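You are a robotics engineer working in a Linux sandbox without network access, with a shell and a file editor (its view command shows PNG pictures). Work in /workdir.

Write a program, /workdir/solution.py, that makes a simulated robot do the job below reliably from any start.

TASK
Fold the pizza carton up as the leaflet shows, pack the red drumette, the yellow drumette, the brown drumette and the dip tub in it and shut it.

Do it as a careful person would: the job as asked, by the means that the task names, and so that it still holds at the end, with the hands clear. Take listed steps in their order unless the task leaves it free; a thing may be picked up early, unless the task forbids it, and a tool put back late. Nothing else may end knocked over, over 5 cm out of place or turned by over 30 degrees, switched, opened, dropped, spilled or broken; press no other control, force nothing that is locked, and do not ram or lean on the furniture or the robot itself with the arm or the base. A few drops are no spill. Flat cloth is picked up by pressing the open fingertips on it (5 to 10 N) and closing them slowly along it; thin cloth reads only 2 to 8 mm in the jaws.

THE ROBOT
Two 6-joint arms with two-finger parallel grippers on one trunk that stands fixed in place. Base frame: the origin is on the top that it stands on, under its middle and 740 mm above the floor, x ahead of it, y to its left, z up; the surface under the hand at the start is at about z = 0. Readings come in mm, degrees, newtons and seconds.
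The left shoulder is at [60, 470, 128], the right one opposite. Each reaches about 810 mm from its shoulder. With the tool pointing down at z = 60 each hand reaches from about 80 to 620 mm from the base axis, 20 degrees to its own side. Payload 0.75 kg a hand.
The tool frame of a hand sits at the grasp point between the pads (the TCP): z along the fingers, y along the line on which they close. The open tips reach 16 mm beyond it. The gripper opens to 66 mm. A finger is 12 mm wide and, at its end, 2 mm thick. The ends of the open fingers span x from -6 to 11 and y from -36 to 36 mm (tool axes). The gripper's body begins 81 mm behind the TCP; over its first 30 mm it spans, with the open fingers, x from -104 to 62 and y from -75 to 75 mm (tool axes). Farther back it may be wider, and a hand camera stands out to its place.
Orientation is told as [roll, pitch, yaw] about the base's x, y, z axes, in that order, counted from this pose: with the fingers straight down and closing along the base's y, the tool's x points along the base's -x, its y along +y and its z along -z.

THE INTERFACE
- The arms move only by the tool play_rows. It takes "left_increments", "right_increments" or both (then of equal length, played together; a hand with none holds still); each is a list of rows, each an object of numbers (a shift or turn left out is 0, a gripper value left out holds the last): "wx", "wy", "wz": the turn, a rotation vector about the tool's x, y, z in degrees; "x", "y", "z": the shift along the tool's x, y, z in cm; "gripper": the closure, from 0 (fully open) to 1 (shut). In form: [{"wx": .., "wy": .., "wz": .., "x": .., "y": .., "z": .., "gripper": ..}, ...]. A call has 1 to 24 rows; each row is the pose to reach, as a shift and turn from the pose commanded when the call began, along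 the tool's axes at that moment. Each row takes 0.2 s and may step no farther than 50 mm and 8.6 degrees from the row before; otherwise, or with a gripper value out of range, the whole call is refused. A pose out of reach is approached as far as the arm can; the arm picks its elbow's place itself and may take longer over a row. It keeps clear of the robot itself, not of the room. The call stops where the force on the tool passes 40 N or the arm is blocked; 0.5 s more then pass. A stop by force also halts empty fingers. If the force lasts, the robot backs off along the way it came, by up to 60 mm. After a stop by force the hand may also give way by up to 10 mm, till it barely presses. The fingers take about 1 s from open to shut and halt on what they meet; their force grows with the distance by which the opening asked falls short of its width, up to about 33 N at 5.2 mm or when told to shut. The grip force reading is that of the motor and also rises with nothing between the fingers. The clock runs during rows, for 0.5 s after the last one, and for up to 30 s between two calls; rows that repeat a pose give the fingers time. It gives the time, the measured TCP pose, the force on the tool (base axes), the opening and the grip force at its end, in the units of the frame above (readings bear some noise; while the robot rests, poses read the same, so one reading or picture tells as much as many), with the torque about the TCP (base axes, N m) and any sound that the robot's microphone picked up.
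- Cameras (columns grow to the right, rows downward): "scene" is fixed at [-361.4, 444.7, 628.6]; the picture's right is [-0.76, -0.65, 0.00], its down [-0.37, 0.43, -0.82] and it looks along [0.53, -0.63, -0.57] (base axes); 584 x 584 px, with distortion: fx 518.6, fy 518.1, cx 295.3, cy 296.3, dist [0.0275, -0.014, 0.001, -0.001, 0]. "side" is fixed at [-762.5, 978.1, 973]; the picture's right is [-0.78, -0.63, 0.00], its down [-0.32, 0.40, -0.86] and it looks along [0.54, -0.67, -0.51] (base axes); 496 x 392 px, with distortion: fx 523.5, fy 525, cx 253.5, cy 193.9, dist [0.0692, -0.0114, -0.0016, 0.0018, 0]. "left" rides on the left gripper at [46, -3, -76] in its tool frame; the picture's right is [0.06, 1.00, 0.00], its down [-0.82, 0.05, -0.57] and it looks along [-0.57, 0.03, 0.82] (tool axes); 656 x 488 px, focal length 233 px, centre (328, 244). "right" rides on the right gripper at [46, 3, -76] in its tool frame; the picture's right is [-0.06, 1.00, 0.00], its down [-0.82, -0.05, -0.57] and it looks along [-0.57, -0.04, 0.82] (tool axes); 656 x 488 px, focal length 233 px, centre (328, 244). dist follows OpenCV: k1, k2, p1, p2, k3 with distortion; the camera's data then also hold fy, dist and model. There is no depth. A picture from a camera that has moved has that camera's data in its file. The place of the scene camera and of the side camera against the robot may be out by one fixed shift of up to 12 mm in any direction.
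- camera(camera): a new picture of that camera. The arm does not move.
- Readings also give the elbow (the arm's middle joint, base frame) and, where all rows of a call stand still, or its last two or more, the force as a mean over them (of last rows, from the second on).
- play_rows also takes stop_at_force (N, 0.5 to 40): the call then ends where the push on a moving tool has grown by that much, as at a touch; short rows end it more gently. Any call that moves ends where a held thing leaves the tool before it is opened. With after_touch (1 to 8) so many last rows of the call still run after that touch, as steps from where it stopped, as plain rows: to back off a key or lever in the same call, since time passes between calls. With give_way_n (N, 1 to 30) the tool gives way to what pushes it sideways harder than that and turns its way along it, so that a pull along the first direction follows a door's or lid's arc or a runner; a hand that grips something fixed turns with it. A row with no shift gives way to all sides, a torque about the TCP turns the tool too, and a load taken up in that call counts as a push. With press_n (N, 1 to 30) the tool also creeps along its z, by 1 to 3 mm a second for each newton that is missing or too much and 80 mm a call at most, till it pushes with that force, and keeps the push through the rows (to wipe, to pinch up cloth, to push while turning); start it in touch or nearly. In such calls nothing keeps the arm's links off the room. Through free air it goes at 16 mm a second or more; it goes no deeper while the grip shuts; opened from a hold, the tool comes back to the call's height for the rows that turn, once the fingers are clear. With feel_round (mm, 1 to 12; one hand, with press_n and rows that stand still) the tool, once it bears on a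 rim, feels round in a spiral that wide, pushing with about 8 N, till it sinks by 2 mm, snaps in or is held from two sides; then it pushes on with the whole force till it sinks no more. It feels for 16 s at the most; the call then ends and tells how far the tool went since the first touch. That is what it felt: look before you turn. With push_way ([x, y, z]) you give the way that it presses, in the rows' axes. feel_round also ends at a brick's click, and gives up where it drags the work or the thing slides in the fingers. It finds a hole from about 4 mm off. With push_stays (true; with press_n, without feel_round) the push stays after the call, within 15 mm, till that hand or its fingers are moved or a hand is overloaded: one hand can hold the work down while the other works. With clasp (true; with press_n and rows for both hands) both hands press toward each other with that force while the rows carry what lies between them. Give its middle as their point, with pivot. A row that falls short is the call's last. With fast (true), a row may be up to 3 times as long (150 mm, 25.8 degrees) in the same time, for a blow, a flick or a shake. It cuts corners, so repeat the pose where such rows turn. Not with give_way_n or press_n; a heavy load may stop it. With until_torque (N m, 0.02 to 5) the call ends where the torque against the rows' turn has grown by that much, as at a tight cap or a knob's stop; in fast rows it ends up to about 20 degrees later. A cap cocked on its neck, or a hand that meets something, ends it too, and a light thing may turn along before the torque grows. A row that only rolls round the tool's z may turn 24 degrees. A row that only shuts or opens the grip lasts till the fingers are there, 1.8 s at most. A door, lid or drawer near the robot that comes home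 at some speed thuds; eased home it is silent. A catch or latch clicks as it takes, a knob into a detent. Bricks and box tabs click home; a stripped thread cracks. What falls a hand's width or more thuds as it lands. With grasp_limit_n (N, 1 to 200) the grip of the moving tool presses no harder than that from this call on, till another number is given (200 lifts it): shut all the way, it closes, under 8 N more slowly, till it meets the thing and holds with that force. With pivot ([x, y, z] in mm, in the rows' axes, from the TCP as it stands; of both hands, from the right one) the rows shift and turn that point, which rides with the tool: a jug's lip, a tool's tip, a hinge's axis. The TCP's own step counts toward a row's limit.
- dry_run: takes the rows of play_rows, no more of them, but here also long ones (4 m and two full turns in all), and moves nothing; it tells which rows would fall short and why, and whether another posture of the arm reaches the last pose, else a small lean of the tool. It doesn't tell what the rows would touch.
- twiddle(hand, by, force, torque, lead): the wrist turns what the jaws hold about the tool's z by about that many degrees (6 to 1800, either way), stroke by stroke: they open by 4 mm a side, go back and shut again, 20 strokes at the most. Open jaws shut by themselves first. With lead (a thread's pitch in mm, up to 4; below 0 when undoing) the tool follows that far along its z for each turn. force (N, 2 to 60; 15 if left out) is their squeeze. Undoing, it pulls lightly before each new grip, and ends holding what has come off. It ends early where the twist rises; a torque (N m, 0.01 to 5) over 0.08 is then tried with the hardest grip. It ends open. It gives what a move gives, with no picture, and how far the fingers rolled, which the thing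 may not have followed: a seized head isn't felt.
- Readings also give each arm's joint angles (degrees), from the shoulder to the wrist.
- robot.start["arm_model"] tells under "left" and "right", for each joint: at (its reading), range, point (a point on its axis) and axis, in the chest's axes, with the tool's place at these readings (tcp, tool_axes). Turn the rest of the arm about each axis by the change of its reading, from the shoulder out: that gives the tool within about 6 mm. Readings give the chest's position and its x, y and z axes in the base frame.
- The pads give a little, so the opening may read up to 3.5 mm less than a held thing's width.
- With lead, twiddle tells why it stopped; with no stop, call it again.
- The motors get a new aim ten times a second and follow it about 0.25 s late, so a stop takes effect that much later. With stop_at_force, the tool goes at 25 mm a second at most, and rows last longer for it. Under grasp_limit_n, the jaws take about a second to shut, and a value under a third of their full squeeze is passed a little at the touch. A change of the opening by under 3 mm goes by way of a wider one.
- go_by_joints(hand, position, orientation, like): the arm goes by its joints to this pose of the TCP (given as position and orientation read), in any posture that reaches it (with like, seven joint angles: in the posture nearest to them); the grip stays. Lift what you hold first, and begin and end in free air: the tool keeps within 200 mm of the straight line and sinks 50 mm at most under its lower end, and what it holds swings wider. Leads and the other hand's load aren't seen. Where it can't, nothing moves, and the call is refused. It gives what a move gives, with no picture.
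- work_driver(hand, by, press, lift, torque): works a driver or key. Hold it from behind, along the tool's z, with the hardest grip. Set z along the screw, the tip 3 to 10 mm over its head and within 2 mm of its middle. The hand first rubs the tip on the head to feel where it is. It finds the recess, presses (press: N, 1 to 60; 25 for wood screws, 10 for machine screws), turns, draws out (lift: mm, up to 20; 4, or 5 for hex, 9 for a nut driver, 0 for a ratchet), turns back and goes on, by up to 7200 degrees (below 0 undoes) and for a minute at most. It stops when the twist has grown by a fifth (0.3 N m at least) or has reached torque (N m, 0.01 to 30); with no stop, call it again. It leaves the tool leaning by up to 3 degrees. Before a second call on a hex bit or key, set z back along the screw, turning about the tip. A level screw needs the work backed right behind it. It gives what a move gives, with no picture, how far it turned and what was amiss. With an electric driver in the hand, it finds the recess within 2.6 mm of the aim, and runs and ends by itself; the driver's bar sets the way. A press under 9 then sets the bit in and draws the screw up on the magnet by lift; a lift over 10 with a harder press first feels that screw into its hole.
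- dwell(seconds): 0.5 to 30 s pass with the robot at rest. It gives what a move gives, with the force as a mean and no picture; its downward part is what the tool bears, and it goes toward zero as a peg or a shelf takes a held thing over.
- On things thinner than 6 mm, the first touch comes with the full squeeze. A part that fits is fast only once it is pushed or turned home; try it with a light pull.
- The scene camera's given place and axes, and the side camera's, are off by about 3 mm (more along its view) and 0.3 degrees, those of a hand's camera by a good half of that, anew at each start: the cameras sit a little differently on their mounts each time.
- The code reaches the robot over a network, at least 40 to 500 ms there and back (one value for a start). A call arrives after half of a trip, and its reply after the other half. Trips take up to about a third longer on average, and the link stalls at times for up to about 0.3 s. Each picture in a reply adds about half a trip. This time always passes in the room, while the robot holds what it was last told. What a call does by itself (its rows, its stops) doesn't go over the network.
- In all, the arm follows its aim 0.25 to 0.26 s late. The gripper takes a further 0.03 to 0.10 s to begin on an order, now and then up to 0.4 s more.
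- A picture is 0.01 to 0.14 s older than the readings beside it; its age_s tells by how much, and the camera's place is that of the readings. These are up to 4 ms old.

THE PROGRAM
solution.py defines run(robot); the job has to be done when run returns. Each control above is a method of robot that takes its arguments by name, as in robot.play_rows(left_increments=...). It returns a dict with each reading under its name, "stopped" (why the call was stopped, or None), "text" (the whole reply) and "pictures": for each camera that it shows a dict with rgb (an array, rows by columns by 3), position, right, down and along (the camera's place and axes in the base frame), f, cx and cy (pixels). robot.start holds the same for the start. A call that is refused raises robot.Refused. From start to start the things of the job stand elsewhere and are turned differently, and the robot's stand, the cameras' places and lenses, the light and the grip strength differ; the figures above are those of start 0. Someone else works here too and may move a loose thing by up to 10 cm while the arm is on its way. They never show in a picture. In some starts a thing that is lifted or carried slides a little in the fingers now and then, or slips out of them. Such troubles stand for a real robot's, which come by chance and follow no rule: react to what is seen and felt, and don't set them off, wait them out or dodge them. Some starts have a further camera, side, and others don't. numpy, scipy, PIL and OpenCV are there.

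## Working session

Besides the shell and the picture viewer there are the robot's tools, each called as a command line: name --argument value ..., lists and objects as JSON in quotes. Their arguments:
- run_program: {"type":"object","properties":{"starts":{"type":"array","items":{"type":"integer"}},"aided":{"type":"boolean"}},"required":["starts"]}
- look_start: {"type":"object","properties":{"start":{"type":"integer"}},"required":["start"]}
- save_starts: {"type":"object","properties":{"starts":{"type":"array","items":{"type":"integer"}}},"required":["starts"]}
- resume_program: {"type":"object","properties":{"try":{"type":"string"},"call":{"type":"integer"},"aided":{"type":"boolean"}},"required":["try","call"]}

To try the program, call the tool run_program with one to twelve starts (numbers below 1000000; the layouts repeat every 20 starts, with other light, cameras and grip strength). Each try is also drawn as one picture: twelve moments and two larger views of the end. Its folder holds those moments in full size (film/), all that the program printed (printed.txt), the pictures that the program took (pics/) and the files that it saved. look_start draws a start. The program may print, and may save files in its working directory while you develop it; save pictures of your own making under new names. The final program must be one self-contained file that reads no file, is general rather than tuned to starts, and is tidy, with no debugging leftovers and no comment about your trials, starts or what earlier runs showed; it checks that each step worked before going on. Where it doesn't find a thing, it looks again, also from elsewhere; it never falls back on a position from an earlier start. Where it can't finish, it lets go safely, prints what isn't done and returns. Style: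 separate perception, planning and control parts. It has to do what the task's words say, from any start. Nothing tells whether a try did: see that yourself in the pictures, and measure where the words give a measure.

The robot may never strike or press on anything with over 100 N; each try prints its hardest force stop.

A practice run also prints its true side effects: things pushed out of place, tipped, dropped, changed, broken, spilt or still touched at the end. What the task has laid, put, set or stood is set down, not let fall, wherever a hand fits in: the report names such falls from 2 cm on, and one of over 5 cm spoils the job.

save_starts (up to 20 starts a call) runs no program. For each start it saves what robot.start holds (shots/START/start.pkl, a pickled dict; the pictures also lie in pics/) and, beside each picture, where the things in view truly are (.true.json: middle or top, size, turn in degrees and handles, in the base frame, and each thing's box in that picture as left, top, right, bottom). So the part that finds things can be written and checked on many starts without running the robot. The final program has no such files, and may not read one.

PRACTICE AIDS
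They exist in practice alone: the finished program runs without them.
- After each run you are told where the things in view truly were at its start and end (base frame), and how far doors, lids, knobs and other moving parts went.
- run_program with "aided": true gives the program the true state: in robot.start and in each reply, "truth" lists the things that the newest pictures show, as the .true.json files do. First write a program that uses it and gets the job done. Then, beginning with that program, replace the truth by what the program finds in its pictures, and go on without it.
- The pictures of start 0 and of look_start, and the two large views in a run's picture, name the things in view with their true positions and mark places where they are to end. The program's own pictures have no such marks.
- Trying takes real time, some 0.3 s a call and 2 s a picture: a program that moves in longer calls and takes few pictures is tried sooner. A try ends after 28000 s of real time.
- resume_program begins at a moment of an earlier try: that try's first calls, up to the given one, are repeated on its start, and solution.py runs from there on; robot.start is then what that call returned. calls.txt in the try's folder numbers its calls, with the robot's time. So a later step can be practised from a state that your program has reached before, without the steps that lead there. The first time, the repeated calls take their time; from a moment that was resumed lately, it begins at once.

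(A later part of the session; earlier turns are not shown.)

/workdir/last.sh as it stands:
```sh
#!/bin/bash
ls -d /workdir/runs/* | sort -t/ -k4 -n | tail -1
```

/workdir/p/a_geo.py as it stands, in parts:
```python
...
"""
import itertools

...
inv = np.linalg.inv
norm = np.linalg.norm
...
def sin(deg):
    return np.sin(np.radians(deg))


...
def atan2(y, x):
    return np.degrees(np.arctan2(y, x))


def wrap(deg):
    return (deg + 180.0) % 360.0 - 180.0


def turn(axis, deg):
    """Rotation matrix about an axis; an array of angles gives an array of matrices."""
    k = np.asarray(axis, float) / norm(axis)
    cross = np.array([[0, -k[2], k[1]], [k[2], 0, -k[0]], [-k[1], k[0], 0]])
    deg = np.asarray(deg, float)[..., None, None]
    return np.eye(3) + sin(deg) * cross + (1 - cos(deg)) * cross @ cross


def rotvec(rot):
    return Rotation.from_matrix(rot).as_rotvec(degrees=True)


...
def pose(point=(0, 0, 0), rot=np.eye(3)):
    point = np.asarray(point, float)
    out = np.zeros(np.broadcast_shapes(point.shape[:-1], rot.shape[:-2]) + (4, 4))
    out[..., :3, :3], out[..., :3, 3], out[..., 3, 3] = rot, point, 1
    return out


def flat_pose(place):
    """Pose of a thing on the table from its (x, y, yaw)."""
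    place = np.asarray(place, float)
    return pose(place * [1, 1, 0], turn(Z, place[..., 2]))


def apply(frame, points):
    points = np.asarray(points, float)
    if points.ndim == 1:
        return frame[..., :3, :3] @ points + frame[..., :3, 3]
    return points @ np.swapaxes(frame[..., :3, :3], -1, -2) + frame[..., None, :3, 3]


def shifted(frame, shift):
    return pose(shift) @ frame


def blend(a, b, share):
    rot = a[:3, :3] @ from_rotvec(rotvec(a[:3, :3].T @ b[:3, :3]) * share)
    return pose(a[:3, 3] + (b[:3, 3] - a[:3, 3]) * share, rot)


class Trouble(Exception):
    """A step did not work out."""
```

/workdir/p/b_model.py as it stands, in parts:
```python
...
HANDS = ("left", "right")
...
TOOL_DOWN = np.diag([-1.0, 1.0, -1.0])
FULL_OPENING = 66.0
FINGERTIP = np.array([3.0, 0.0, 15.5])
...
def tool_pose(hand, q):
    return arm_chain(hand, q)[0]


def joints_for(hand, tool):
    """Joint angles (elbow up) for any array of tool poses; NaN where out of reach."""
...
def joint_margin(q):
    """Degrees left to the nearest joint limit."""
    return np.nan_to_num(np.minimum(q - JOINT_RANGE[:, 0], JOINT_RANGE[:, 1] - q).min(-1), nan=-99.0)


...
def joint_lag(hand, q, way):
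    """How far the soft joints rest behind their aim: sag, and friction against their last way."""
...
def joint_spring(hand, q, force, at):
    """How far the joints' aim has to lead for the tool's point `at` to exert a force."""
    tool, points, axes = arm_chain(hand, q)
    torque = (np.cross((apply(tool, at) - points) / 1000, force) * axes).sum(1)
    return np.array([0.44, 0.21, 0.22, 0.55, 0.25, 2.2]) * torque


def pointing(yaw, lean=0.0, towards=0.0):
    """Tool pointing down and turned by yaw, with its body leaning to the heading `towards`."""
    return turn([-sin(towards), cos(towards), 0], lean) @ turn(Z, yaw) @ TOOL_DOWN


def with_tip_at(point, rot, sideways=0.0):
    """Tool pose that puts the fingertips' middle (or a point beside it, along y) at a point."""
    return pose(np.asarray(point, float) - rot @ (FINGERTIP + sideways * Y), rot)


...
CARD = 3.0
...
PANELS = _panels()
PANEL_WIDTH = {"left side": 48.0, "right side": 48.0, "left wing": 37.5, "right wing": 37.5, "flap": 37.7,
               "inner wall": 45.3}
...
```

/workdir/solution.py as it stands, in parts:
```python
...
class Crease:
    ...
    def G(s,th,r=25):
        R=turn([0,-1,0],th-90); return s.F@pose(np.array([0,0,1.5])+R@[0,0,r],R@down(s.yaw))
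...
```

View /workdir/tmp/a.png

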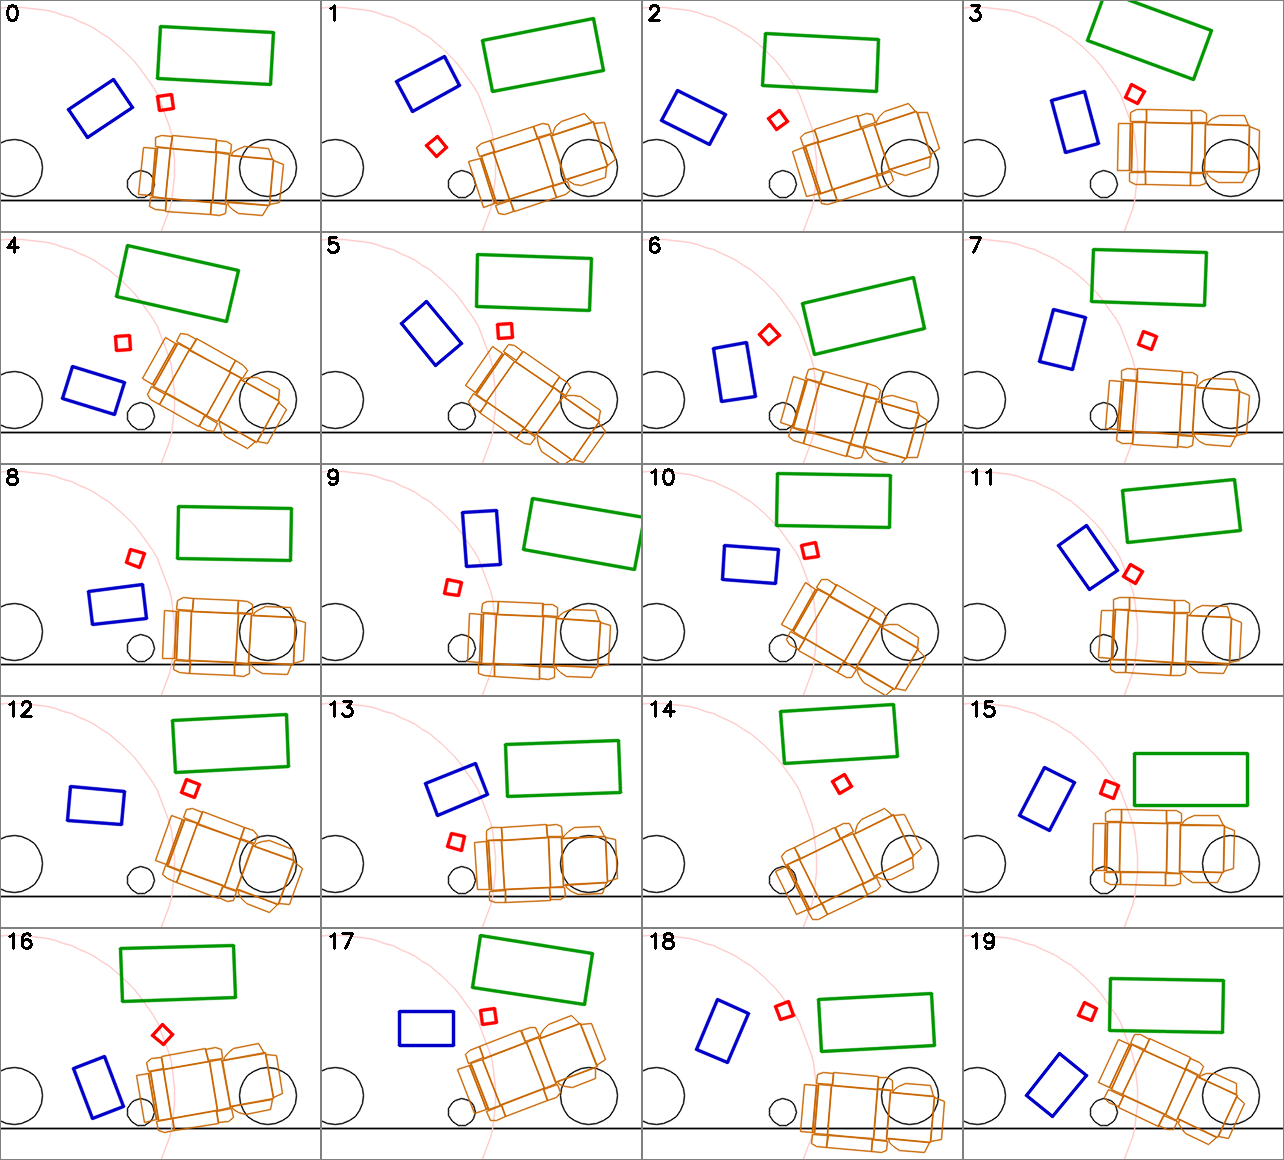

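```bash
cd /workdir
cat > p/c_state.py <<'E'

# ======================================================================================
# Perception: what is known of the arms' errors and of the carton's place
# ======================================================================================


def read_tool(reply, hand):
    rot = Rotation.from_euler("xyz", reply[f"{hand}_orientation"], degrees=True).as_matrix()
    return pose(reply[f"{hand}_position"], rot @ TOOL_DOWN)


def read_camera(picture):
    axes = np.c_[picture["right"], picture["down"], picture["along"]]
    return pose(picture["position"], Rotation.from_matrix(axes).as_matrix())


class Estimate:
    """Kalman filter over each arm's errors (joint offsets, camera shift, base shift) and the carton's place."""

    ARM_SPREAD = [0.5, 0.4, 0.4, 2.5, 0.7, 3.0, 1.2, 1.2, 0.8, 2.0, 2.0, 1.0]
    PLACE = slice(24, 27)

    def __init__(self, start):
        self.mount = {hand: inv(read_tool(start, hand)) @ read_camera(start["pictures"][hand]) for hand in HANDS}
        self.x = np.zeros(27)
        self.cov = np.diag(np.array(self.ARM_SPREAD * 2 + [30.0, 30.0, 10.0]) ** 2)
        self.angles = dict.fromkeys(PANELS, 0.0)

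    @property
    def place(self):
        return self.x[self.PLACE].copy()

    @property
    def carton(self):
        return flat_pose(self.place)

    def errors(self, hand, x=None):
        first = 12 * HANDS.index(hand)
        return np.split((self.x if x is None else x)[first:first + 12], [6, 9])

    def tool(self, hand, q, x=None):
        """True pose of the tool at these joint readings."""
        offsets, _, base = self.errors(hand, x)
        return shifted(tool_pose(hand, q + offsets), base)

    def joints(self, hand, tool):
        """Joint readings at which the tool truly has this pose."""
        offsets, _, base = self.errors(hand)
        return joints_for(hand, shifted(tool, -base)) - offsets

    def camera(self, hand, q, x=None):
        return self.tool(hand, q, x) @ shifted(self.mount[hand], self.errors(hand, x)[1])

    def move_carton(self, place, mm, deg):
        """The carton is thought to have gone to this place, give or take so much."""
        self.x[self.PLACE] = place
        self.cov[self.PLACE, self.PLACE] += np.diag([mm, mm, deg]) ** 2

    def update(self, slopes, miss, noise):
        spread = slopes @ self.cov @ slopes.T + noise
        gain = self.cov @ slopes.T @ inv(spread)
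        self.x = self.x + gain @ miss
        self.cov = self.cov - gain @ spread @ gain.T

E
cat > p/e_arms.py <<'E'

# ======================================================================================
# Control: the arms
# ======================================================================================


class Step(NamedTuple):
    """A pose, an opening and a downward push to go to; what is None stays as it is."""
    pose: np.ndarray = None
    opening: float = None
    push: float = None
    speed: float = 25.0  # mm a row
    spin: float = 6.0  # degrees a row


class Arm:
    """What an arm was last told."""

    def __init__(self, hand, reply):
        self.told = read_tool(reply, hand)
        self.q = joints_for(hand, self.told)
        self.way = np.zeros(6)
        self.opening = FULL_OPENING
        self.push = 0.0
        self.bearing = 0.0  # the finger that carries the push: -1, 1, or 0 for both
        self.anchored = False


class Arms:
    """Moves the tools along true poses: allows for the arms' errors, their sag, friction and give."""

    def __init__(self, robot, estimate):
        self.robot, self.estimate, self.reply = robot, estimate, robot.start
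        self.arm = {hand: Arm(hand, robot.start) for hand in HANDS}
        self.heard = []

    def reading(self, hand, what):
        return self.reply[f"{hand}_{what}"]

    def joints(self, hand):
        return joints_for(hand, read_tool(self.reply, hand))

    def tool(self, hand):
        return self.estimate.tool(hand, self.joints(hand))

    def goal(self, hand):
        return self.estimate.tool(hand, self.arm[hand].q)

    def anchor(self, hand):
        """Rows count from the pose last commanded; a move by joints makes that pose a known one."""
        arm = self.arm[hand]
        arm.way = np.zeros(6)
        aim = arm.q + joint_lag(hand, arm.q, arm.way)
        arm.told = tool_pose(hand, aim)
        angles = Rotation.from_matrix(arm.told[:3, :3] @ TOOL_DOWN).as_euler("xyz", degrees=True)
        self.reply = self.robot.go_by_joints(hand=hand, position=arm.told[:3, 3].tolist(), orientation=angles.tolist(),
                                             like=np.insert(aim, 2, 0.0).tolist())
        arm.anchored = True

    def _samples(self, hand, steps):
        """(tool pose, opening, push) for each row."""
        arm, rows = self.arm[hand], []
        last = (self.goal(hand), arm.opening, arm.push)
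        for step in steps:
            goal = tuple(old if new is None else new for old, new in zip(last, step))
            count = max(1, int(np.ceil(max(
                norm(goal[0][:3, 3] - last[0][:3, 3]) / step.speed,
                norm(rotvec(last[0][:3, :3].T @ goal[0][:3, :3])) / step.spin,
                (goal[2] - last[2]) / 6, (last[2] - goal[2]) / 12) - 1e-6)))
            for share in np.arange(1, count + 1) / count:
                opening = last[1] + (goal[1] - last[1]) * share if goal[1] > 0 else 0.0
                rows.append((blend(last[0], goal[0], share), opening, last[2] + (goal[2] - last[2]) * share))
            last = goal
        return rows

    def _rows(self, hand, samples):
        arm, rows = self.arm[hand], []
        start = inv(arm.told)
        for tool, opening, push in samples:
            q = self.estimate.joints(hand, tool)
            arm.way = np.clip(arm.way + (q - arm.q) / 0.15, -1, 1)
            width = opening if opening > 0 else self.reading(hand, "opening")
            give = joint_spring(hand, q, -push * Z, FINGERTIP + arm.bearing * width / 2 * Y)
            arm.told = tool_pose(hand, q + joint_lag(hand, q, arm.way) + give)
            change = start @ arm.told
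            row = dict(zip(("wx", "wy", "wz", "x", "y", "z"), np.r_[rotvec(change[:3, :3]), change[:3, 3] / 10].tolist()))
            if abs(opening - arm.opening) > 1e-6:
                row["gripper"] = float(np.clip(1 - opening / FULL_OPENING, 0, 1))
            arm.q, arm.opening, arm.push = q, opening, push
            rows.append(row)
        return rows

    def move(self, paths, **options):
        """Plays {hand: steps} together. Tells why it was stopped, or None."""
        samples = {hand: self._samples(hand, steps) for hand, steps in paths.items()}
        count = max(map(len, samples.values()))
        for hand, rows in samples.items():
            rows += rows[-1:] * (count - len(rows))
            if joint_margin(self.estimate.joints(hand, np.array([row[0] for row in rows]))).min() < 0.5:
                raise Trouble(f"the {hand} hand can't reach")
        for first in range(0, count, 24):
            rows = {f"{hand}_increments": self._rows(hand, samples[hand][first:first + 24]) for hand in paths}
            self.reply = self.robot.play_rows(**rows, **options)
            self.note()
            if self.reply["stopped"]:
                for hand in paths:
                    arm = self.arm[hand]
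                    arm.told, arm.q, arm.push, arm.anchored = read_tool(self.reply, hand), self.joints(hand), 0.0, False
                return self.reply["stopped"]
        return None

    def note(self):
        pass

    def follow(self, hand, route, opening=None):
        """Goes through free air along a route of joint readings."""
        if not self.arm[hand].anchored:
            self.anchor(hand)
        steps, last = [], self.arm[hand].q
        for q in route:
            for count in itertools.count(1):
                tools = [self.estimate.tool(hand, between) for between in np.linspace(last, q, count + 1)]
                if all(norm(a[:3, 3] - b[:3, 3]) < 38 and norm(rotvec(a[:3, :3].T @ b[:3, :3])) < 7.2
                       for a, b in zip(tools, tools[1:])):
                    break
            steps += [Step(tool, opening, speed=45, spin=8) for tool in tools[1:]]
            last = q
        return self.move({hand: steps})

E
sed -i 's/^import itertools$/import itertools\nfrom typing import NamedTuple/' p/a_geo.py
cat > p/dev.py <<'E'

# ---------------------------------------------------------------- dev
LOG=open('log.txt','w')
def log(*a): print(*a,file=LOG,flush=True)
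def f1(v): return '['+' '.join(f'{x:.1f}' for x in v)+']'
def f0(v): return '['+' '.join(f'{x:.0f}' for x in v)+']'
SHORT={'left side':'LS','right side':'RS','left front ear':'LFE','right front ear':'RFE','left back ear':'LBE','right back ear':'RBE','front wall':'FW','wall top':'WT','inner wall':'IW','back wall':'BW','lid':'LID','flap':'FL','left wing':'LW','right wing':'RW'}
LONG={v:k for k,v in SHORT.items()}
TRUE={k:'pizza carton '+{'flap':'lid flap','left wing':'left lid wing','right wing':'right lid wing'}.get(k,k) for k in SHORT}
class Spy:
    """robot wrapper that keeps the newest truth and counts calls"""
    def __init__(s,robot,n=0):
        s.r=robot; s.start=robot.start; s.Refused=robot.Refused; s.th={}; s.n=n; s.keep(robot.start)
    def keep(s,r):
        s.now={t['name']:t for t in r.get('truth') or []}; s.th.update(s.now); return r
    def __getattr__(s,k):
        def call(**a):
            r=getattr(s.r,k)(**a); s.n+=1
            extra={k:str(v)[:110] for k,v in r.items() if k not in('text','truth','pictures','time_s') and not k.startswith(('left_','right_','chest','left joints','right joints','stops so','stopped in')) and v}
            if extra: log('  !',s.n,extra)
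            return s.keep(r)
        return call
    def angles(s): return {k:s.th[v]['now'] for k,v in TRUE.items() if v in s.th}
    def place(s):
        t=s.th['pizza carton']; p=np.array([*t['centre'][:2],t['yaw']],float)
        A=[];B=[]
        for k,v in TRUE.items():
            if v in s.now and PANELS[k]['parent']=='bottom': A.append(PANELS[k]['crease'][:2,3]); B.append(s.now[v]['pivot'][:2])
        if len(A)==4:
            A=np.array(A);B=np.array(B,float); a=A-A.mean(0); b=B-B.mean(0)
            y=atan2((a[:,0]*b[:,1]-a[:,1]*b[:,0]).sum(),(a*b).sum()); p[2]+=np.clip(wrap(y-p[2]),-.5,.5); p[:2]+=np.clip(B.mean(0)-p[:2],-.5,.5)
        return p
    def tr(s):
        t=s.now.get('pizza carton'); o=''
        if t: o+=f"C{f0(t['centre'])} y{t['yaw']%360:.0f} "+(f"t{t['tilt']} " if t['tilt'] else '')
        return o+' '.join(f"{SHORT[k]}{s.now[v]['now']:.0f}" for k,v in TRUE.items() if v in s.now and abs(s.now[v]['now'])>1.5)
E
cat > exp/h.py <<'E'
import pickle,base64
class Dev:
    def __init__(s,robot,state=None):
        s.robot=Spy(robot)
        if state is None:
            s.est=Estimate(robot.start); s.arms=Arms(s.robot,s.est); s.est.x[24:]=s.robot.place(); s.est.cov[24:,24:]=np.diag([.2,.2,.05])
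        else:
            n,e,arm,reply=pickle.loads(base64.b64decode(state)); s.robot.n=n
            s.est=Estimate.__new__(Estimate); s.est.__dict__=e; s.arms=Arms.__new__(Arms); s.arms.robot=s.robot; s.arms.estimate=s.est; s.arms.reply=reply; s.arms.heard=[]; s.arms.arm={}
            for h in HANDS: s.arms.arm[h]=Arm.__new__(Arm); s.arms.arm[h].__dict__=arm[h]
    def mark(s,name):
        reply={k:v for k,v in s.arms.reply.items() if k not in('pictures','truth','text')}
        open(f'state_{name}.txt','w').write(base64.b64encode(pickle.dumps((s.robot.n,s.est.__dict__,{h:a.__dict__ for h,a in s.arms.arm.items()},reply))).decode()); log('MARK',name,s.robot.n)
    def cam(s,c='scene'): return s.robot.camera(camera=c)['pictures'][c]
    def sync(s,c='scene'):
        if c: s.cam(c)
        s.est.x[24:]=s.robot.place(); s.est.angles.update(s.robot.angles()); log(s.robot.n,'sync',s.robot.tr())
    def look(s,h):
        pic=s.cam(h); e=s.est; q=joints_for(h,read_camera(pic)@inv(e.mount[h])); f=lambda x: inv(e.camera(h,q,x))@flat_pose(x[24:])
        T=f(e.x); about=inv(e.mount[h])[:3,3]
        def diff(T2): D=T2@inv(T); return np.r_[apply(D,about)-about,rotvec(D[:3,:3])]
        H=np.stack([diff(f(e.x+0.01*v))/0.01 for v in np.eye(27)],1)
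        T2,qual,n,info=OLD['align'](OLD['View'](pic),T,np.sqrt(np.diag(H@e.cov@H.T))+[1,1,1,.4,.4,.4],about)
        if T2 is None or qual<.3: log('look failed',qual); return
        e.update(H,diff(T2),info['cov']+np.diag([.4,.4,.4,.15,.15,.15])**2); log(s.robot.n,f'look {h} q{qual:.2f} n{n:.0f} d{f1(diff(T2))}')
    def to(s,h,T,opening=None):
        q=s.est.joints(h,T)
        if joint_margin(q)<1: raise Trouble(f'{h} no reach {q}')
        s.arms.follow(h,[q],opening)
    def state(s,h):
        Ci=inv(s.est.carton); T=s.arms.tool(h); G=s.arms.goal(h); rd=lambda k:s.arms.reading(h,k)
        return f"{h[0].upper()}{f0(apply(Ci@T,FINGERTIP))} e{f0(Ci[:3,:3]@(T[:3,3]-G[:3,3]))} F{f0(Ci[:3,:3]@rd('wrist_force'))} o{rd('opening')} g{rd('gripper_force'):.0f}"
    def go(s,tag,paths,**k):
        r=s.arms.move(paths,**k)
        if tag: log(s.robot.n,tag,' '.join(s.state(h) for h in paths),'|',s.robot.tr())
        return r
    def up(s,h,dz=70,opening=None): s.go('',{h:[Step(push=0),Step(shifted(s.arms.goal(h),dz*Z),opening)]})
    def park(s,h):
        s.to(h,pose((300,300 if h=='left' else -380,260),pointing(0)))
class Pinch:
    def __init__(s,d,name,h='right',flip=None,along=0):
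        s.d,s.name,s.h=d,name,h; s.L=PANEL_WIDTH[name]; s.F=d.est.carton@PANELS[name]['crease']@pose([0,along,0])
        ms={}
        for s.sg in(1,-1): ms[s.sg]=min(joint_margin(joints_for(h,s.P(a,50,-15))) for a in(-3,20,45))
        s.sg=flip or max(ms,key=ms.get); log(name,'margins',ms)
    def P(s,roll,w,x,z=CARD,outer=False):
        R=turn(-Y,roll)@pointing(90*s.sg)   # sg=1: tool y points inward
        return s.F@with_tip_at([x,0,z],R,s.sg*w/2*(-1 if outer else 1))
    def run(s,strokes=((24,10),(45,14)),last=(45,135),push=24,hard=13,drag=8,final=22,trace=False):
        d,h,P,L=s.d,s.h,s.P,s.L; w=L+2.5; go=lambda tag,steps,**k: d.go(tag,{h:steps},**k); O=lambda w,x,z:P(-4.5,w,x,z,True); op=lambda:d.arms.reading(h,'opening')
        d.to(h,O(w+10,L+8,70),w+10)
        go('',[Step(O(w+10,L+8,12)),Step(opening=w),Step(O(w,L+8,3),speed=4),Step(O(w,L+8,0),speed=1.5),Step(O(w,L-5,0),speed=3)])
        x=-7.5; d.arms.arm[h].bearing=s.sg
        go('',[Step(P(-2.8,w,x),push=push,spin=1),Step()])
        for top,back in strokes:
            go('',[Step(P(-2.8,w-3,x),0),Step()],grasp_limit_n=hard); w=op(); x-=drag
            go('roll',[Step(P(top,w,x),spin=4)]); w=op()
            go('',[Step(P(back,w,x)),Step(P(back-6,w+7,x),w+7),Step(P(-2.8,w+7,x))]); w+=7
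        if last:
            top,end=last
            go('hard',[Step(P(-2.8,w-3,x),0),Step()],grasp_limit_n=hard); w=op(); x-=drag
            go('roll',[Step(P(top,w,x),spin=4)]); w=op()
            D=-x; wend=D*sin(end)/sin(end-top)+3; n=int((w-wend)/4.5); ws=np.linspace(w,wend,n+1)[1:]
            steps=[Step(P(top,v,x),v-2) for v in ws]
            for i in range(0,n,2 if trace else n): go('close',steps[i:i+2 if trace else n],grasp_limit_n=final)
            ws=np.linspace(wend,min(w+4,64),5)[1:]
            go('open',[Step(P(top-25*(i+1)/4,v,x),v,spin=7) for i,v in enumerate(ws)])
        go('',[Step(push=0),Step(shifted(d.arms.goal(h),60*Z+0*X),66,speed=12)],grasp_limit_n=200); d.arms.arm[h].bearing=0
def calibrate(d):
    C=d.est.carton
    for p,R in (((0,20,130),pointing(200,15,180)),((-40,0,90),pointing(130,10,90)),((-60,30,90),pointing(290,15,270))):
        d.to('right',C@pose(p,R)); d.look('right')
    d.park('right')
    for p,R in (((-20,-110,130),pointing(180,20,-90)),((0,-90,90),pointing(110,25,-90)),((-30,-120,90),pointing(250,15,-90))):
        d.to('left',C@pose(p,R)); d.look('left')
    d.park('left')
E
cat > mk2.sh <<'E'
#!/bin/bash
# mk2.sh exp.py [statefile]
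cd /workdir
{ cat p/a_geo.py p/b_model.py p/c_state.py p/e_arms.py p/dev.py; echo "def _old():"; cat src/vis0.py src/vis1.py | sed 's/^/    /'; echo "    return locals()"; echo "OLD=_old()"; cat exp/h.py
if [ -n "$2" ]; then echo "STATE='$(cat $2)'"; else echo "STATE=None"; fi; cat $1; } > solution.py; python3 -m py_compile solution.py
E
chmod +x mk2.sh
cat > exp/g1.py <<'E'
def run(robot):
    d=Dev(robot); calibrate(d); d.sync(); d.mark('cal')
    Pinch(d,'right side').run(trace=True); d.sync()
    Pinch(d,'left side').run(trace=True); d.sync(); d.mark('sides')
E
./mk2.sh exp/g1.py
```

```text
(no output)
```

run_program --starts '[3]' --aided true

```text
start 3: the program crashed; ended at 88 s after 44 calls; force stops 1, the hardest at 44 N; side effects: wing box left side is still touched; picture: runs/036_start3/film.png
truly, at the start (base frame, mm): pizza carton middle [135.0, -239.0, 2.0], turned 179.0 degrees; red drumette middle [171.0, 93.0, 18.0], turned 101.0 degrees; pizza carton inside top [135.0, -241.0, 3.0], turned 179.0 degrees; yellow drumette middle [231.0, 108.0, 19.0], turned -77.0 degrees; brown drumette middle [290.0, 124.0, 18.0], turned 109.0 degrees; dip tub middle [333.0, -114.0, 17.0], turned -118.0 degrees; oblong dish middle [231.0, 108.0, 6.0], turned 105.0 degrees; pizza carton left front ear middle [252.0, -128.0, 2.0], turned to -0.0 degrees (shut 90.0, open 0.0); pizza carton inner wall middle [137.0, -74.0, 2.0], turned to 0.0 degrees (shut 90.0, open 0.0); pizza carton wall top middle [136.0, -101.0, 2.0], turned to -0.0 degrees (shut 90.0, open 0.0); pizza carton front wall middle [136.0, -129.0, 2.0], turned to -0.0 degrees (shut 90.0, open 0.0); pizza carton left side middle [251.0, -240.0, 2.0], turned to 0.0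 degrees (shut 90.0, open 0.0); leaflet middle [551.0, -169.0, 133.0], turned -110.0 degrees; pizza carton left back ear middle [249.0, -351.0, 2.0], turned to 0.0 degrees (shut 90.0, open 0.0); pizza carton right front ear middle [21.0, -126.0, 2.0], turned to -0.0 degrees (shut 90.0, open 0.0); pizza carton back wall middle [134.0, -350.0, 2.0], turned to -0.0 degrees (shut 90.0, open 0.0)
truly, at the end (base frame, mm): pizza carton middle [117.0, -245.0, 4.0], turned 174.0 degrees; red drumette middle [171.0, 93.0, 18.0], turned 101.0 degrees; pizza carton inside top [117.0, -247.0, 5.0], turned 174.0 degrees; yellow drumette middle [231.0, 108.0, 19.0], turned -77.0 degrees; brown drumette middle [290.0, 124.0, 18.0], turned 109.0 degrees; dip tub middle [333.0, -114.0, 17.0], turned -118.0 degrees; pizza carton left side middle [232.0, -258.0, 1.0], turned to 1.2 degrees (shut 90.0, open 0.0); pizza carton left front ear middle [244.0, -146.0, 2.0], turned to 0.6 degrees (shut 90.0, open 0.0); pizza carton left back ear middle [220.0, -367.0, 2.0], turned to 0.8 degrees (shut 90.0, open 0.0); pizza carton front wall middle [129.0, -135.0, 4.0], turned to 0.3 degrees (shut 90.0, open 0.0); pizza carton back wall middle [105.0, -355.0, 4.0], turned to 0.3 degrees (shut 90.0, open 0.0); pizza carton wall top middle [132.0, -108.0, 4.0], turned to -0.1 degrees (shut 90.0, open 0.0); pizza carton inner wall middle [135.0, -81.0, 4.0], turned to -0.0 degrees (shut 90.0, open 0.0); pizza carton right side middle [10.0, -233.0, 24.0], turned to 48.0 degrees (shut 90.0, open 0.0); pizza carton left lid wing middle [198.0, -475.0, 2.0], turned to 0.7 degrees (shut 90.0, open 0.0); pizza carton right front ear middle [22.0, -122.0, 24.0], turned to -0.0 degrees (shut 90.0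, open 0.0)
truly, parts that move: pizza carton left front ear turns from 90 (shut) to 0 (open) degrees: -0 at the start, -0 to 0.6 on the way, 0.6 at the end; pizza carton inner wall turns from 90 (shut) to 0 (open) degrees: 0 at the start, 0 to 0 on the way, -0 at the end; pizza carton wall top turns from 90 (shut) to 0 (open) degrees: -0 at the start, -0.1 to -0 on the way, -0.1 at the end; pizza carton front wall turns from 90 (shut) to 0 (open) degrees: -0 at the start, -0 to 0.6 on the way, 0.3 at the end; pizza carton left side turns from 90 (shut) to 0 (open) degrees: 0 at the start, 0 to 6.4 on the way, 1.2 at the end; pizza carton left back ear turns from 90 (shut) to 0 (open) degrees: 0 at the start, 0 to 0.8 on the way, 0.8 at the end; pizza carton right front ear turns from 90 (shut) to 0 (open) degrees: -0 at the start, -0 to -0 on the way, -0 at the end; pizza carton back wall turns from 90 (shut) to 0 (open) degrees: -0 at the start, -0.1 to 0.5 on the way, 0.3 at the end
Traceback (most recent call last):
  File "solution.py", line 718, in run
    Pinch(d,'left side').run(trace=True); d.sync(); d.mark('sides')
    ~~~~~~~~~~~~~~~~~~~~~~~~^^^^^^^^^^^^
  File "solution.py", line 700, in run
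    D=-x; wend=D*sin(end)/sin(end-top)+3; n=int((w-wend)/4.5); ws=np.linspace(w,wend,n+1)[1:]
                                                                  ~~~~~~~~~~~^^^^^^^^^^^^
ValueError: Number of samples, -4, must be non-negative.
```

```bash
cd /workdir && cat $(./last.sh)/log.txt
```

```text
3 look right q0.55 n53 d[-3.3 0.3 3.1 -1.0 -1.9 0.3]
5 look right q0.61 n52 d[1.2 -2.4 -1.4 0.3 0.1 0.0]
7 look right q0.58 n59 d[0.3 1.4 0.6 0.0 -0.2 -0.1]
11 look left q0.55 n57 d[2.3 -0.3 1.0 0.9 -2.1 3.0]
13 look left q0.47 n54 d[-0.2 -0.6 0.1 -0.2 0.0 -0.2]
15 look left q0.52 n36 d[1.4 -0.1 0.1 -0.3 -0.2 0.1]
17 sync C[135 -239 2] y179 
MARK cal 17
right side margins {1: np.float64(8.345393776374834), -1: np.float64(36.32900327764398)}
22 roll R[106 1 16] e[7 1 3] F[11 1 24] o48.8 g10 | C[140 -239 2] y180 RS29
25 roll R[91 1 22] e[6 1 2] F[10 2 22] o43.5 g12 | C[151 -245 2] y177 RS59 RBE-8
27 hard R[93 -0 4] e[1 -0 3] F[6 3 38] o40.1 g11 | C[153 -245 2] y177 RS27
  ! 28 {'stopped': 'stopped in row 2 (right hand): the force on the tool passed its limit at 44 N (the readings are from after the'}
28 roll R[93 -1 6] e[0 0 0] F[1 3 8] o37.8 g9 | C[153 -245 2] y177 RS31
29 close R[71 -4 18] e[2 -4 6] F[2 2 9] o24.0 g4 | C[161 -243 2] y175 RS100 RBE-34
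30 open R[80 -4 13] e[-0 -4 3] F[-1 -5 1] o41.9 g0 | C[164 -243 2] y175 RS53 RBE-6
32 sync C[166 -245 2] y175 RS49 RBE-5
left side margins {1: np.float64(31.148964190094624), -1: np.float64(-1.7410015580662446)}
38 roll R[-97 2 13] e[2 2 -1] F[-1 -4 9] o33.4 g0 | C[157 -246 2] y174 LS6 RS49
41 roll R[-77 7 6] e[1 6 -7] F[-3 -1 6] o0.2 g23 | C[136 -250 4] y173 t1 RS48
43 hard R[-75 5 5] e[-5 5 2] F[-8 3 20] o0.0 g22 | C[126 -247 3] y174 t1 RS48
44 roll R[-65 2 6] e[-5 2 3] F[-9 -2 22] o0.0 g23 | C[117 -245 4] y174 t1 RS48
```

```bash
cd /workdir && tail -n 8 runs/032_start17/log.txt runs/033_start17/log.txt | cut -c1-420; sed -n 1,22p runs/034_start17/log.txt | cut -c1-200; sed -n 33,40p runs/036_start3/calls.txt | cut -c1-200
```

```text
==> runs/032_start17/log.txt <==
32  R[-79.8 4.1 22.3] e[2.4 7.1 -6.3] r[0.8 -5.8 -0.1] F[2.2 1.4 -0.8] o20.4 g0.1 C[146, -191, 2] y-159 LS9 RS9  {'stopped': 'stopped in row 1 (right hand): the held thing left the tool; the commanded pose is now the measured '}
LS -4.5 16 24 12 2.5 | r-5 a-0 o50.1 g0 F-0 z4.9 | r-3 a0 o50.0 g0 F13 z2.0 | r-2 a1 o45.4 g15 F14 z1.9 | r5 a8 o45.0 g15 F13 z2.2 | r10 a13 o45.3 g15 F15 z2.3 | r15 a18 o45.3 g14 F13 z2.7 | r20 a23 o45.3 g15 F16 z2.5 | r25 a27 o45.2 g14 F13 z2.7 | r30 a32 o45.2 g14 F15 z3.1 | r29 a9 o20.4 g0 F-1 z3.9
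C[143, -193, 2] y-159 LS9 RS9 
IW margin (46.0046948973636, 270)
35 jump  R[-2.9 -166.8 87.3] e[0.1 0.1 -0.4] r[-0.1 0.1 0.3] F[2.2 5.4 -1.2] o65.8 g0.0 C[143, -193, 2] y-159 LS9 RS9  
36 down R[-2.4 -167.6 37.2] e[0.6 4.3 19.9] r[0.1 -0.3 -0.0] F[-0.8 -0.6 2.0] o57.3 g0.1 C[143, -193, 2] y-159 LS9 RS9  {'right hand out of reach, approached as far as the arm can': "row 3 (row 3: the arm would meet the robot's body; short by 8.0 mm and 0.0 degrees)"}
IW -4.5 16 24 12 2.5 | r-5 a-0 o57.3 g0 F-1 z23.0 | r-5 a-0 o57.3 g0 F-0 z10.6 | r-5 a-0 o0.2 g10 F-0 z7.8 | r2 a-0 o0.2 g10 F-1 z5.2
C[143, -193, 2] y-159 LS9 RS9 

==> runs/033_start17/log.txt <==
back roll -2.2 p[17.3 -0.8 16.3] C[152, -190, 2] y-160 RS10  o54.1 g0.1 Fz16.5 M0.34
hard roll -2.8 p[14.0 -0.5 16.2] C[152, -190, 2] y-160 RS10  o47.6 g12.8 Fz17.0 M0.41
roll roll 46.2 p[-10.6 -0.2 29.5] C[156, -188, 2] y-160 RS60  o43.9 g12.6 Fz19.8 M0.23
back roll -2.0 p[7.0 -0.8 16.5] C[160, -187, 2] y-160 RS27  o49.8 g0.1 Fz18.0 M0.35
hard roll -2.8 p[2.5 -0.3 16.2] C[160, -186, 2] y-160 RS27  o39.9 g12.6 Fz20.3 M0.34
roll roll 46.7 p[-19.5 0.4 27.1] C[161, -186, 2] y-160 RS80  o36.5 g11.2 Fz23.6 M0.10
back roll -1.9 p[-3.7 -0.3 16.5] C[165, -185, 2] y-160 RS41  o42.2 g0.0 Fz22.1 M0.32
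RS margin (38.92748710054536, 270)
1 jump  R[-0.8 19.7 130.9] e[-0.8 -0.3 0.9] r[0.2 0.2 -0.1] F[-2.5 -2.6 0.0] o66.1 g0.1 C[142, -191, 2] y-159  
2 look right q0.48 n63 m7.6 d[4.9 -2.5 -3.3 0.8 2.4 2.8] carton[142.0 -191.1 -159.1] C[142, -191, 2] y-159 
3 jump  R[-39.9 -0.2 90.4] e[0.1 -0.1 0.4] r[-0.1 -0.3 -0.0] F[-2.9 -3.1 1.3] o66.1 g0.0 C[142, -191, 2] y-159  
4 look right q0.55 n52 m3.9 d[1.1 1.5 0.5 -0.2 -0.2 0.2] carton[142.0 -191.1 -159.2] C[142, -191, 2] y-159 
5 jump  R[-60.0 29.3 89.4] e[0.1 -0.4 -0.6] r[0.0 0.2 0.1] F[2.9 2.4 -0.2] o66.1 g0.2 C[142, -191, 2] y-159  
6 look right q0.54 n61 m1.7 d[0.9 0.2 0.5 -0.1 -0.1 0.1] carton[142.0 -191.2 -159.1] C[142, -191, 2] y-159 
RS margin (37.07274037437139, 270)
7 jump  R[118.0 -3.3 88.0] e[-0.6 -0.3 0.1] r[-0.0 -0.1 -0.1] F[-0.7 -3.6 0.2] o66.1 g0.0 C[142, -191, 2] y-159  
press roll -2.8 p[19.8 -2.7 16.2] C[146, -190, 2] y-160  o50.8 g0.1 Fz23.1 M0.71
hard roll -2.6 p[19.3 -2.7 16.4] C[146, -190, 2] y-160  o49.7 g12.5 Fz17.2 M0.48
roll roll 25.1 p[8.6 -2.2 26.5] C[146, -190, 2] y-160 RS30  o48.1 g10.6 Fz20.8 M0.46
back roll -2.1 p[17.4 -0.2 16.4] C[154, -190, 2] y-160 RS10  o53.9 g0.0 Fz19.5 M0.45
hard roll -2.8 p[13.5 0.3 16.3] C[154, -190, 2] y-160 RS10  o46.0 g11.7 Fz17.4 M0.35
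roll roll 46.8 p[-10.4 0.0 29.4] C[156, -188, 2] y-160 RS60  o44.1 g11.0 Fz20.6 M0.19
back roll -2.2 p[5.6 -0.4 16.5] C[162, -187, 2] y-161 RS28  o50.4 g0.0 Fz16.8 M0.35
hard roll -3.0 p[0.6 -0.2 16.6] C[162, -187, 2] y-161 RS28  o40.0 g13.0 Fz19.4 M0.50
roll roll 46.5 p[-20.7 0.8 27.0] C[162, -187, 2] y-160 RS81  o35.9 g11.1 Fz22.1 M0.12
back roll -1.8 p[-3.5 -0.3 16.7] C[165, -185, 2] y-160 RS42  o41.9 g0.0 Fz23.4 M0.29
RS margin (39.32199694408686, 270)
21 jump  R[132.3 -0.5 97.1] e[0.4 -0.5 0.3] r[-0.2 -0.1 -0.2] F[0.4 -4.0 -0.6] o65.9 g0.0 C[177, -182, 2] y-161 RS42  
in roll -28.1 p[14.3 -0.4 31.3] C[189, -178, 2] y-161 RS32  o34.2 g0.2 Fz2.5 M0.07
shut roll -28.5 p[12.9 0.2 31.4] C[196, -177, 2] y-162 RS40  o7.2 g33.3 Fz16.9 M0.44
33 64.0 s go_by_joints
34 66.0 s play_rows
35 70.1 s play_rows
36 71.7 s play_rows
37 72.8 s play_rows
38 75.1 s play_rows
39 76.9 s play_rows
40 78.0 s play_rows
```

View /workdir/runs/036_start3/film.png

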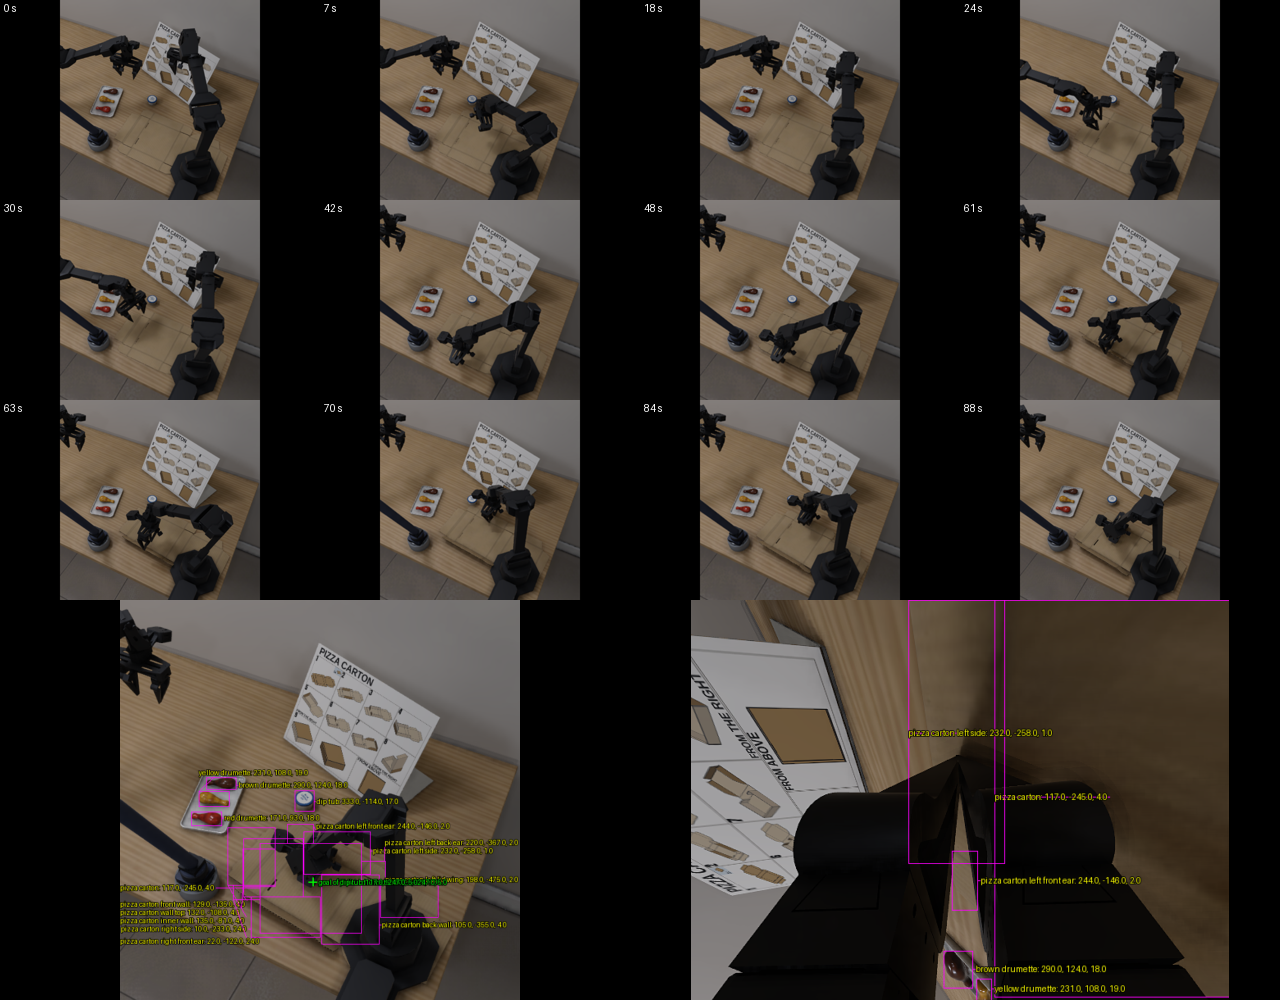

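```bash
cd /workdir && python3 - <<'E'
s=open('exp/h.py').read()
a=s.index('    def run(s,strokes'); b=s.index('def calibrate')
s=s[:a]+'''    def stroke(s,top,dd=6,push=24,hard=13,drag=8,close=False):
        d,h,P,L=s.d,s.h,s.P,s.L; s.F=d.est.carton@PANELS[s.name]['crease']@pose([0,s.along,0]); th=d.est.angles[s.name]+(d.est.angles['wall top'] if s.name=='inner wall' else 0)
        go=lambda tag,steps,**k: d.go(tag,{h:steps},**k); O=lambda w,x,z:P(-4.5,w,x,z,True); op=lambda:d.arms.reading(h,'opening')
        d.arms.arm[h].bearing=s.sg; wide=min(66,L+18)
        d.to(h,O(wide,L+8,L*sin(th)+25),wide)
        if th<4:
            w=L+dd; x=-dd-5
            go('',[Step(O(wide,L+8,12)),Step(O(w,L+8,9),w),Step(O(w,L+8,3),speed=4),Step(O(w,L+8,0),speed=1.5),Step(O(w,L-5,0),speed=3),Step(P(-2.8,w,x),push=push,spin=1),Step()])
        else:
            x=-dd; w=min(wide,L*cos(th)-.15*L*sin(th)+dd+5); w=wide if wide-w<3.5 else w
            go('',[Step(P(-2.8,wide,x-2,10)),Step(P(-2.8,w,x,7),w),Step(P(-2.8,w,x),push=push,speed=3),Step()])
        t=f'{s.name} th{th:.0f} F{d.arms.reading(h,"wrist_force")[2]:.0f}'
        if close:
            ws=np.linspace(w,4,int(w/5))[1:]
            go('clamp',[Step(P(-3,v,x*v/w),v-3) for v in ws]+[Step(opening=0),Step()],grasp_limit_n=200)
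            G=lambda a:s.F@pose([0,0,1.5],turn(-Y,a))@with_tip_at([0,0,3],pointing(90*s.sg))
            go('fold',[Step(G(0),push=8)]+[Step(G(a)) for a in np.linspace(0,top,9)[1:]])
            go('',[Step(G(a),push=0) for a in np.linspace(top,-5,8)[1:]]+[Step(opening=24),Step()])
            go('',[Step(shifted(d.arms.goal(h),70*Z))]); d.sync(); return
        go('',[Step(P(-2.8,w-3,x),0),Step()],grasp_limit_n=hard); w0=op(); x-=drag
        go(t+f' w{w0} roll',[Step(P(top,w0,x),spin=4)]); w=op()
        back=max(top-30,top*.3)
        go('',[Step(P(back,w,x)),Step(P(back-3,w+7,x,5),w+7,0),Step(P(0,66,x,L*sin(top)*.7+25),66)],grasp_limit_n=200); d.sync()
    def run(s,final=45,**k):
        for i in range(7):
            th=s.d.est.angles[s.name]+(s.d.est.angles['wall top'] if s.name=='inner wall' else 0)
            if th>38: s.stroke(final,close=True,push=16); return
            s.stroke(22 if th<4 else 45,**{**dict(push=24 if th<15 else 20),**k})
def drag(d,to,h='right',at=(0,20),rot=None):
    rot=pointing(0) if rot is None else rot; p=apply(d.est.carton,[*at,CARD]); sh=np.r_[np.array(to)-d.est.place[:2],0]; T=lambda p:with_tip_at(p,rot); d.arms.arm[h].bearing=0
    d.to(h,T(p+70*Z),30); d.go('drag',{h:[Step(T(p+8*Z)),Step(T(p),push=14,speed=4),Step(T(p+sh),speed=12),Step()]}); d.up(h); d.sync()
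'''+s[b:]
s=s.replace("s.d,s.name,s.h=d,name,h;","s.d,s.name,s.h,s.along=d,name,h,along;")
open('exp/h.py','w').write(s)
E
cat > exp/g2.py <<'E'
def run(robot):
    d=Dev(robot,STATE); d.sync(); drag(d,(120,-195))
    Pinch(d,'right side').run()
    Pinch(d,'left side').run(); d.mark('sides')
E
./mk2.sh exp/g2.py runs/036_start3/state_cal.txt
```

```text
(no output)
```

resume_program --try "036_start3" --call 17 --aided true

```text
start 3: the program ran to its end; ended at 154 s after 71 calls; force stops 5, the hardest at 51 N; side effects: none; picture: runs/037_start3/film.png
truly, at the start (base frame, mm): pizza carton middle [135.0, -239.0, 2.0], turned 179.0 degrees; red drumette middle [171.0, 93.0, 18.0], turned 101.0 degrees; pizza carton inside top [135.0, -241.0, 3.0], turned 179.0 degrees; yellow drumette middle [231.0, 108.0, 19.0], turned -77.0 degrees; brown drumette middle [290.0, 124.0, 18.0], turned 109.0 degrees; dip tub middle [333.0, -114.0, 17.0], turned -118.0 degrees; oblong dish middle [231.0, 108.0, 6.0], turned 105.0 degrees; pizza carton left front ear middle [252.0, -128.0, 2.0], turned to -0.0 degrees (shut 90.0, open 0.0); pizza carton inner wall middle [137.0, -74.0, 2.0], turned to 0.0 degrees (shut 90.0, open 0.0); pizza carton wall top middle [136.0, -101.0, 2.0], turned to -0.0 degrees (shut 90.0, open 0.0); pizza carton front wall middle [136.0, -129.0, 2.0], turned to -0.0 degrees (shut 90.0, open 0.0); pizza carton left side middle [251.0, -240.0, 2.0], turned to 0.0 degrees (shut 90.0, open 0.0); leaflet middle [551.0, -169.0, 133.0], turned -110.0 degrees; pizza carton left back ear middle [249.0, -351.0, 2.0], turned to 0.0 degrees (shut 90.0, open 0.0); pizza carton right front ear middle [21.0, -126.0, 2.0],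 turned to -0.0 degrees (shut 90.0, open 0.0); pizza carton back wall middle [134.0, -350.0, 2.0], turned to -0.0 degrees (shut 90.0, open 0.0)
truly, at the end (base frame, mm): pizza carton middle [146.0, -251.0, 2.0], turned -178.0 degrees; red drumette middle [171.0, 93.0, 18.0], turned 101.0 degrees; pizza carton inside top [146.0, -253.0, 3.0], turned -178.0 degrees; yellow drumette middle [231.0, 108.0, 19.0], turned -77.0 degrees; brown drumette middle [290.0, 124.0, 18.0], turned 109.0 degrees; dip tub middle [371.0, -104.0, 17.0], turned -98.0 degrees; pizza carton left side middle [246.0, -248.0, 24.0], turned to 68.1 degrees (shut 90.0, open 0.0); pizza carton left back ear middle [249.0, -359.0, 24.0], turned to 0.2 degrees (shut 90.0, open 0.0); pizza carton left front ear middle [243.0, -136.0, 24.0], turned to -0.0 degrees (shut 90.0, open 0.0); pizza carton back wall middle [149.0, -362.0, 2.0], turned to -0.0 degrees (shut 90.0, open 0.0); pizza carton front wall middle [143.0, -140.0, 2.0], turned to 0.2 degrees (shut 90.0, open 0.0); pizza carton wall top middle [142.0, -113.0, 2.0], turned to -0.1 degrees (shut 90.0, open 0.0); pizza carton inner wall middle [141.0, -86.0, 2.0], turned to -0.0 degrees (shut 90.0, open 0.0); pizza carton right side middle [37.0, -254.0, 19.0], turned to 45.2 degrees (shut 90.0, open 0.0); pizza carton left lid wing middle [258.0, -468.0, 2.0], turned to 0.2 degrees (shut 90.0, open 0.0); pizza carton right back ear middle [40.0, -364.0, 18.0], turned to -1.3 degrees (shut 90.0, open 0.0)
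truly, parts that move: pizza carton left front ear turns from 90 (shut) to 0 (open) degrees: -0 at the start, -0.1 to 0.3 on the way, -0 at the end; pizza carton inner wall turns from 90 (shut) to 0 (open) degrees: 0 at the start, 0 to 0 on the way, -0 at the end; pizza carton wall top turns from 90 (shut) to 0 (open) degrees: -0 at the start, -0.1 to -0 on the way, -0.1 at the end; pizza carton front wall turns from 90 (shut) to 0 (open) degrees: -0 at the start, -0 to 0.5 on the way, 0.2 at the end; pizza carton left side turns from 90 (shut) to 0 (open) degrees: 0 at the start, 0 to 127.3 on the way, 68.1 at the end; pizza carton left back ear turns from 90 (shut) to 0 (open) degrees: 0 at the start, 0 to 0.7 on the way, 0.2 at the end; pizza carton right front ear turns from 90 (shut) to 0 (open) degrees: -0 at the start, -0 to -0 on the way, -0 at the end; pizza carton back wall turns from 90 (shut) to 0 (open) degrees: -0 at the start, -0.2 to 0.2 on the way, -0 at the end
```

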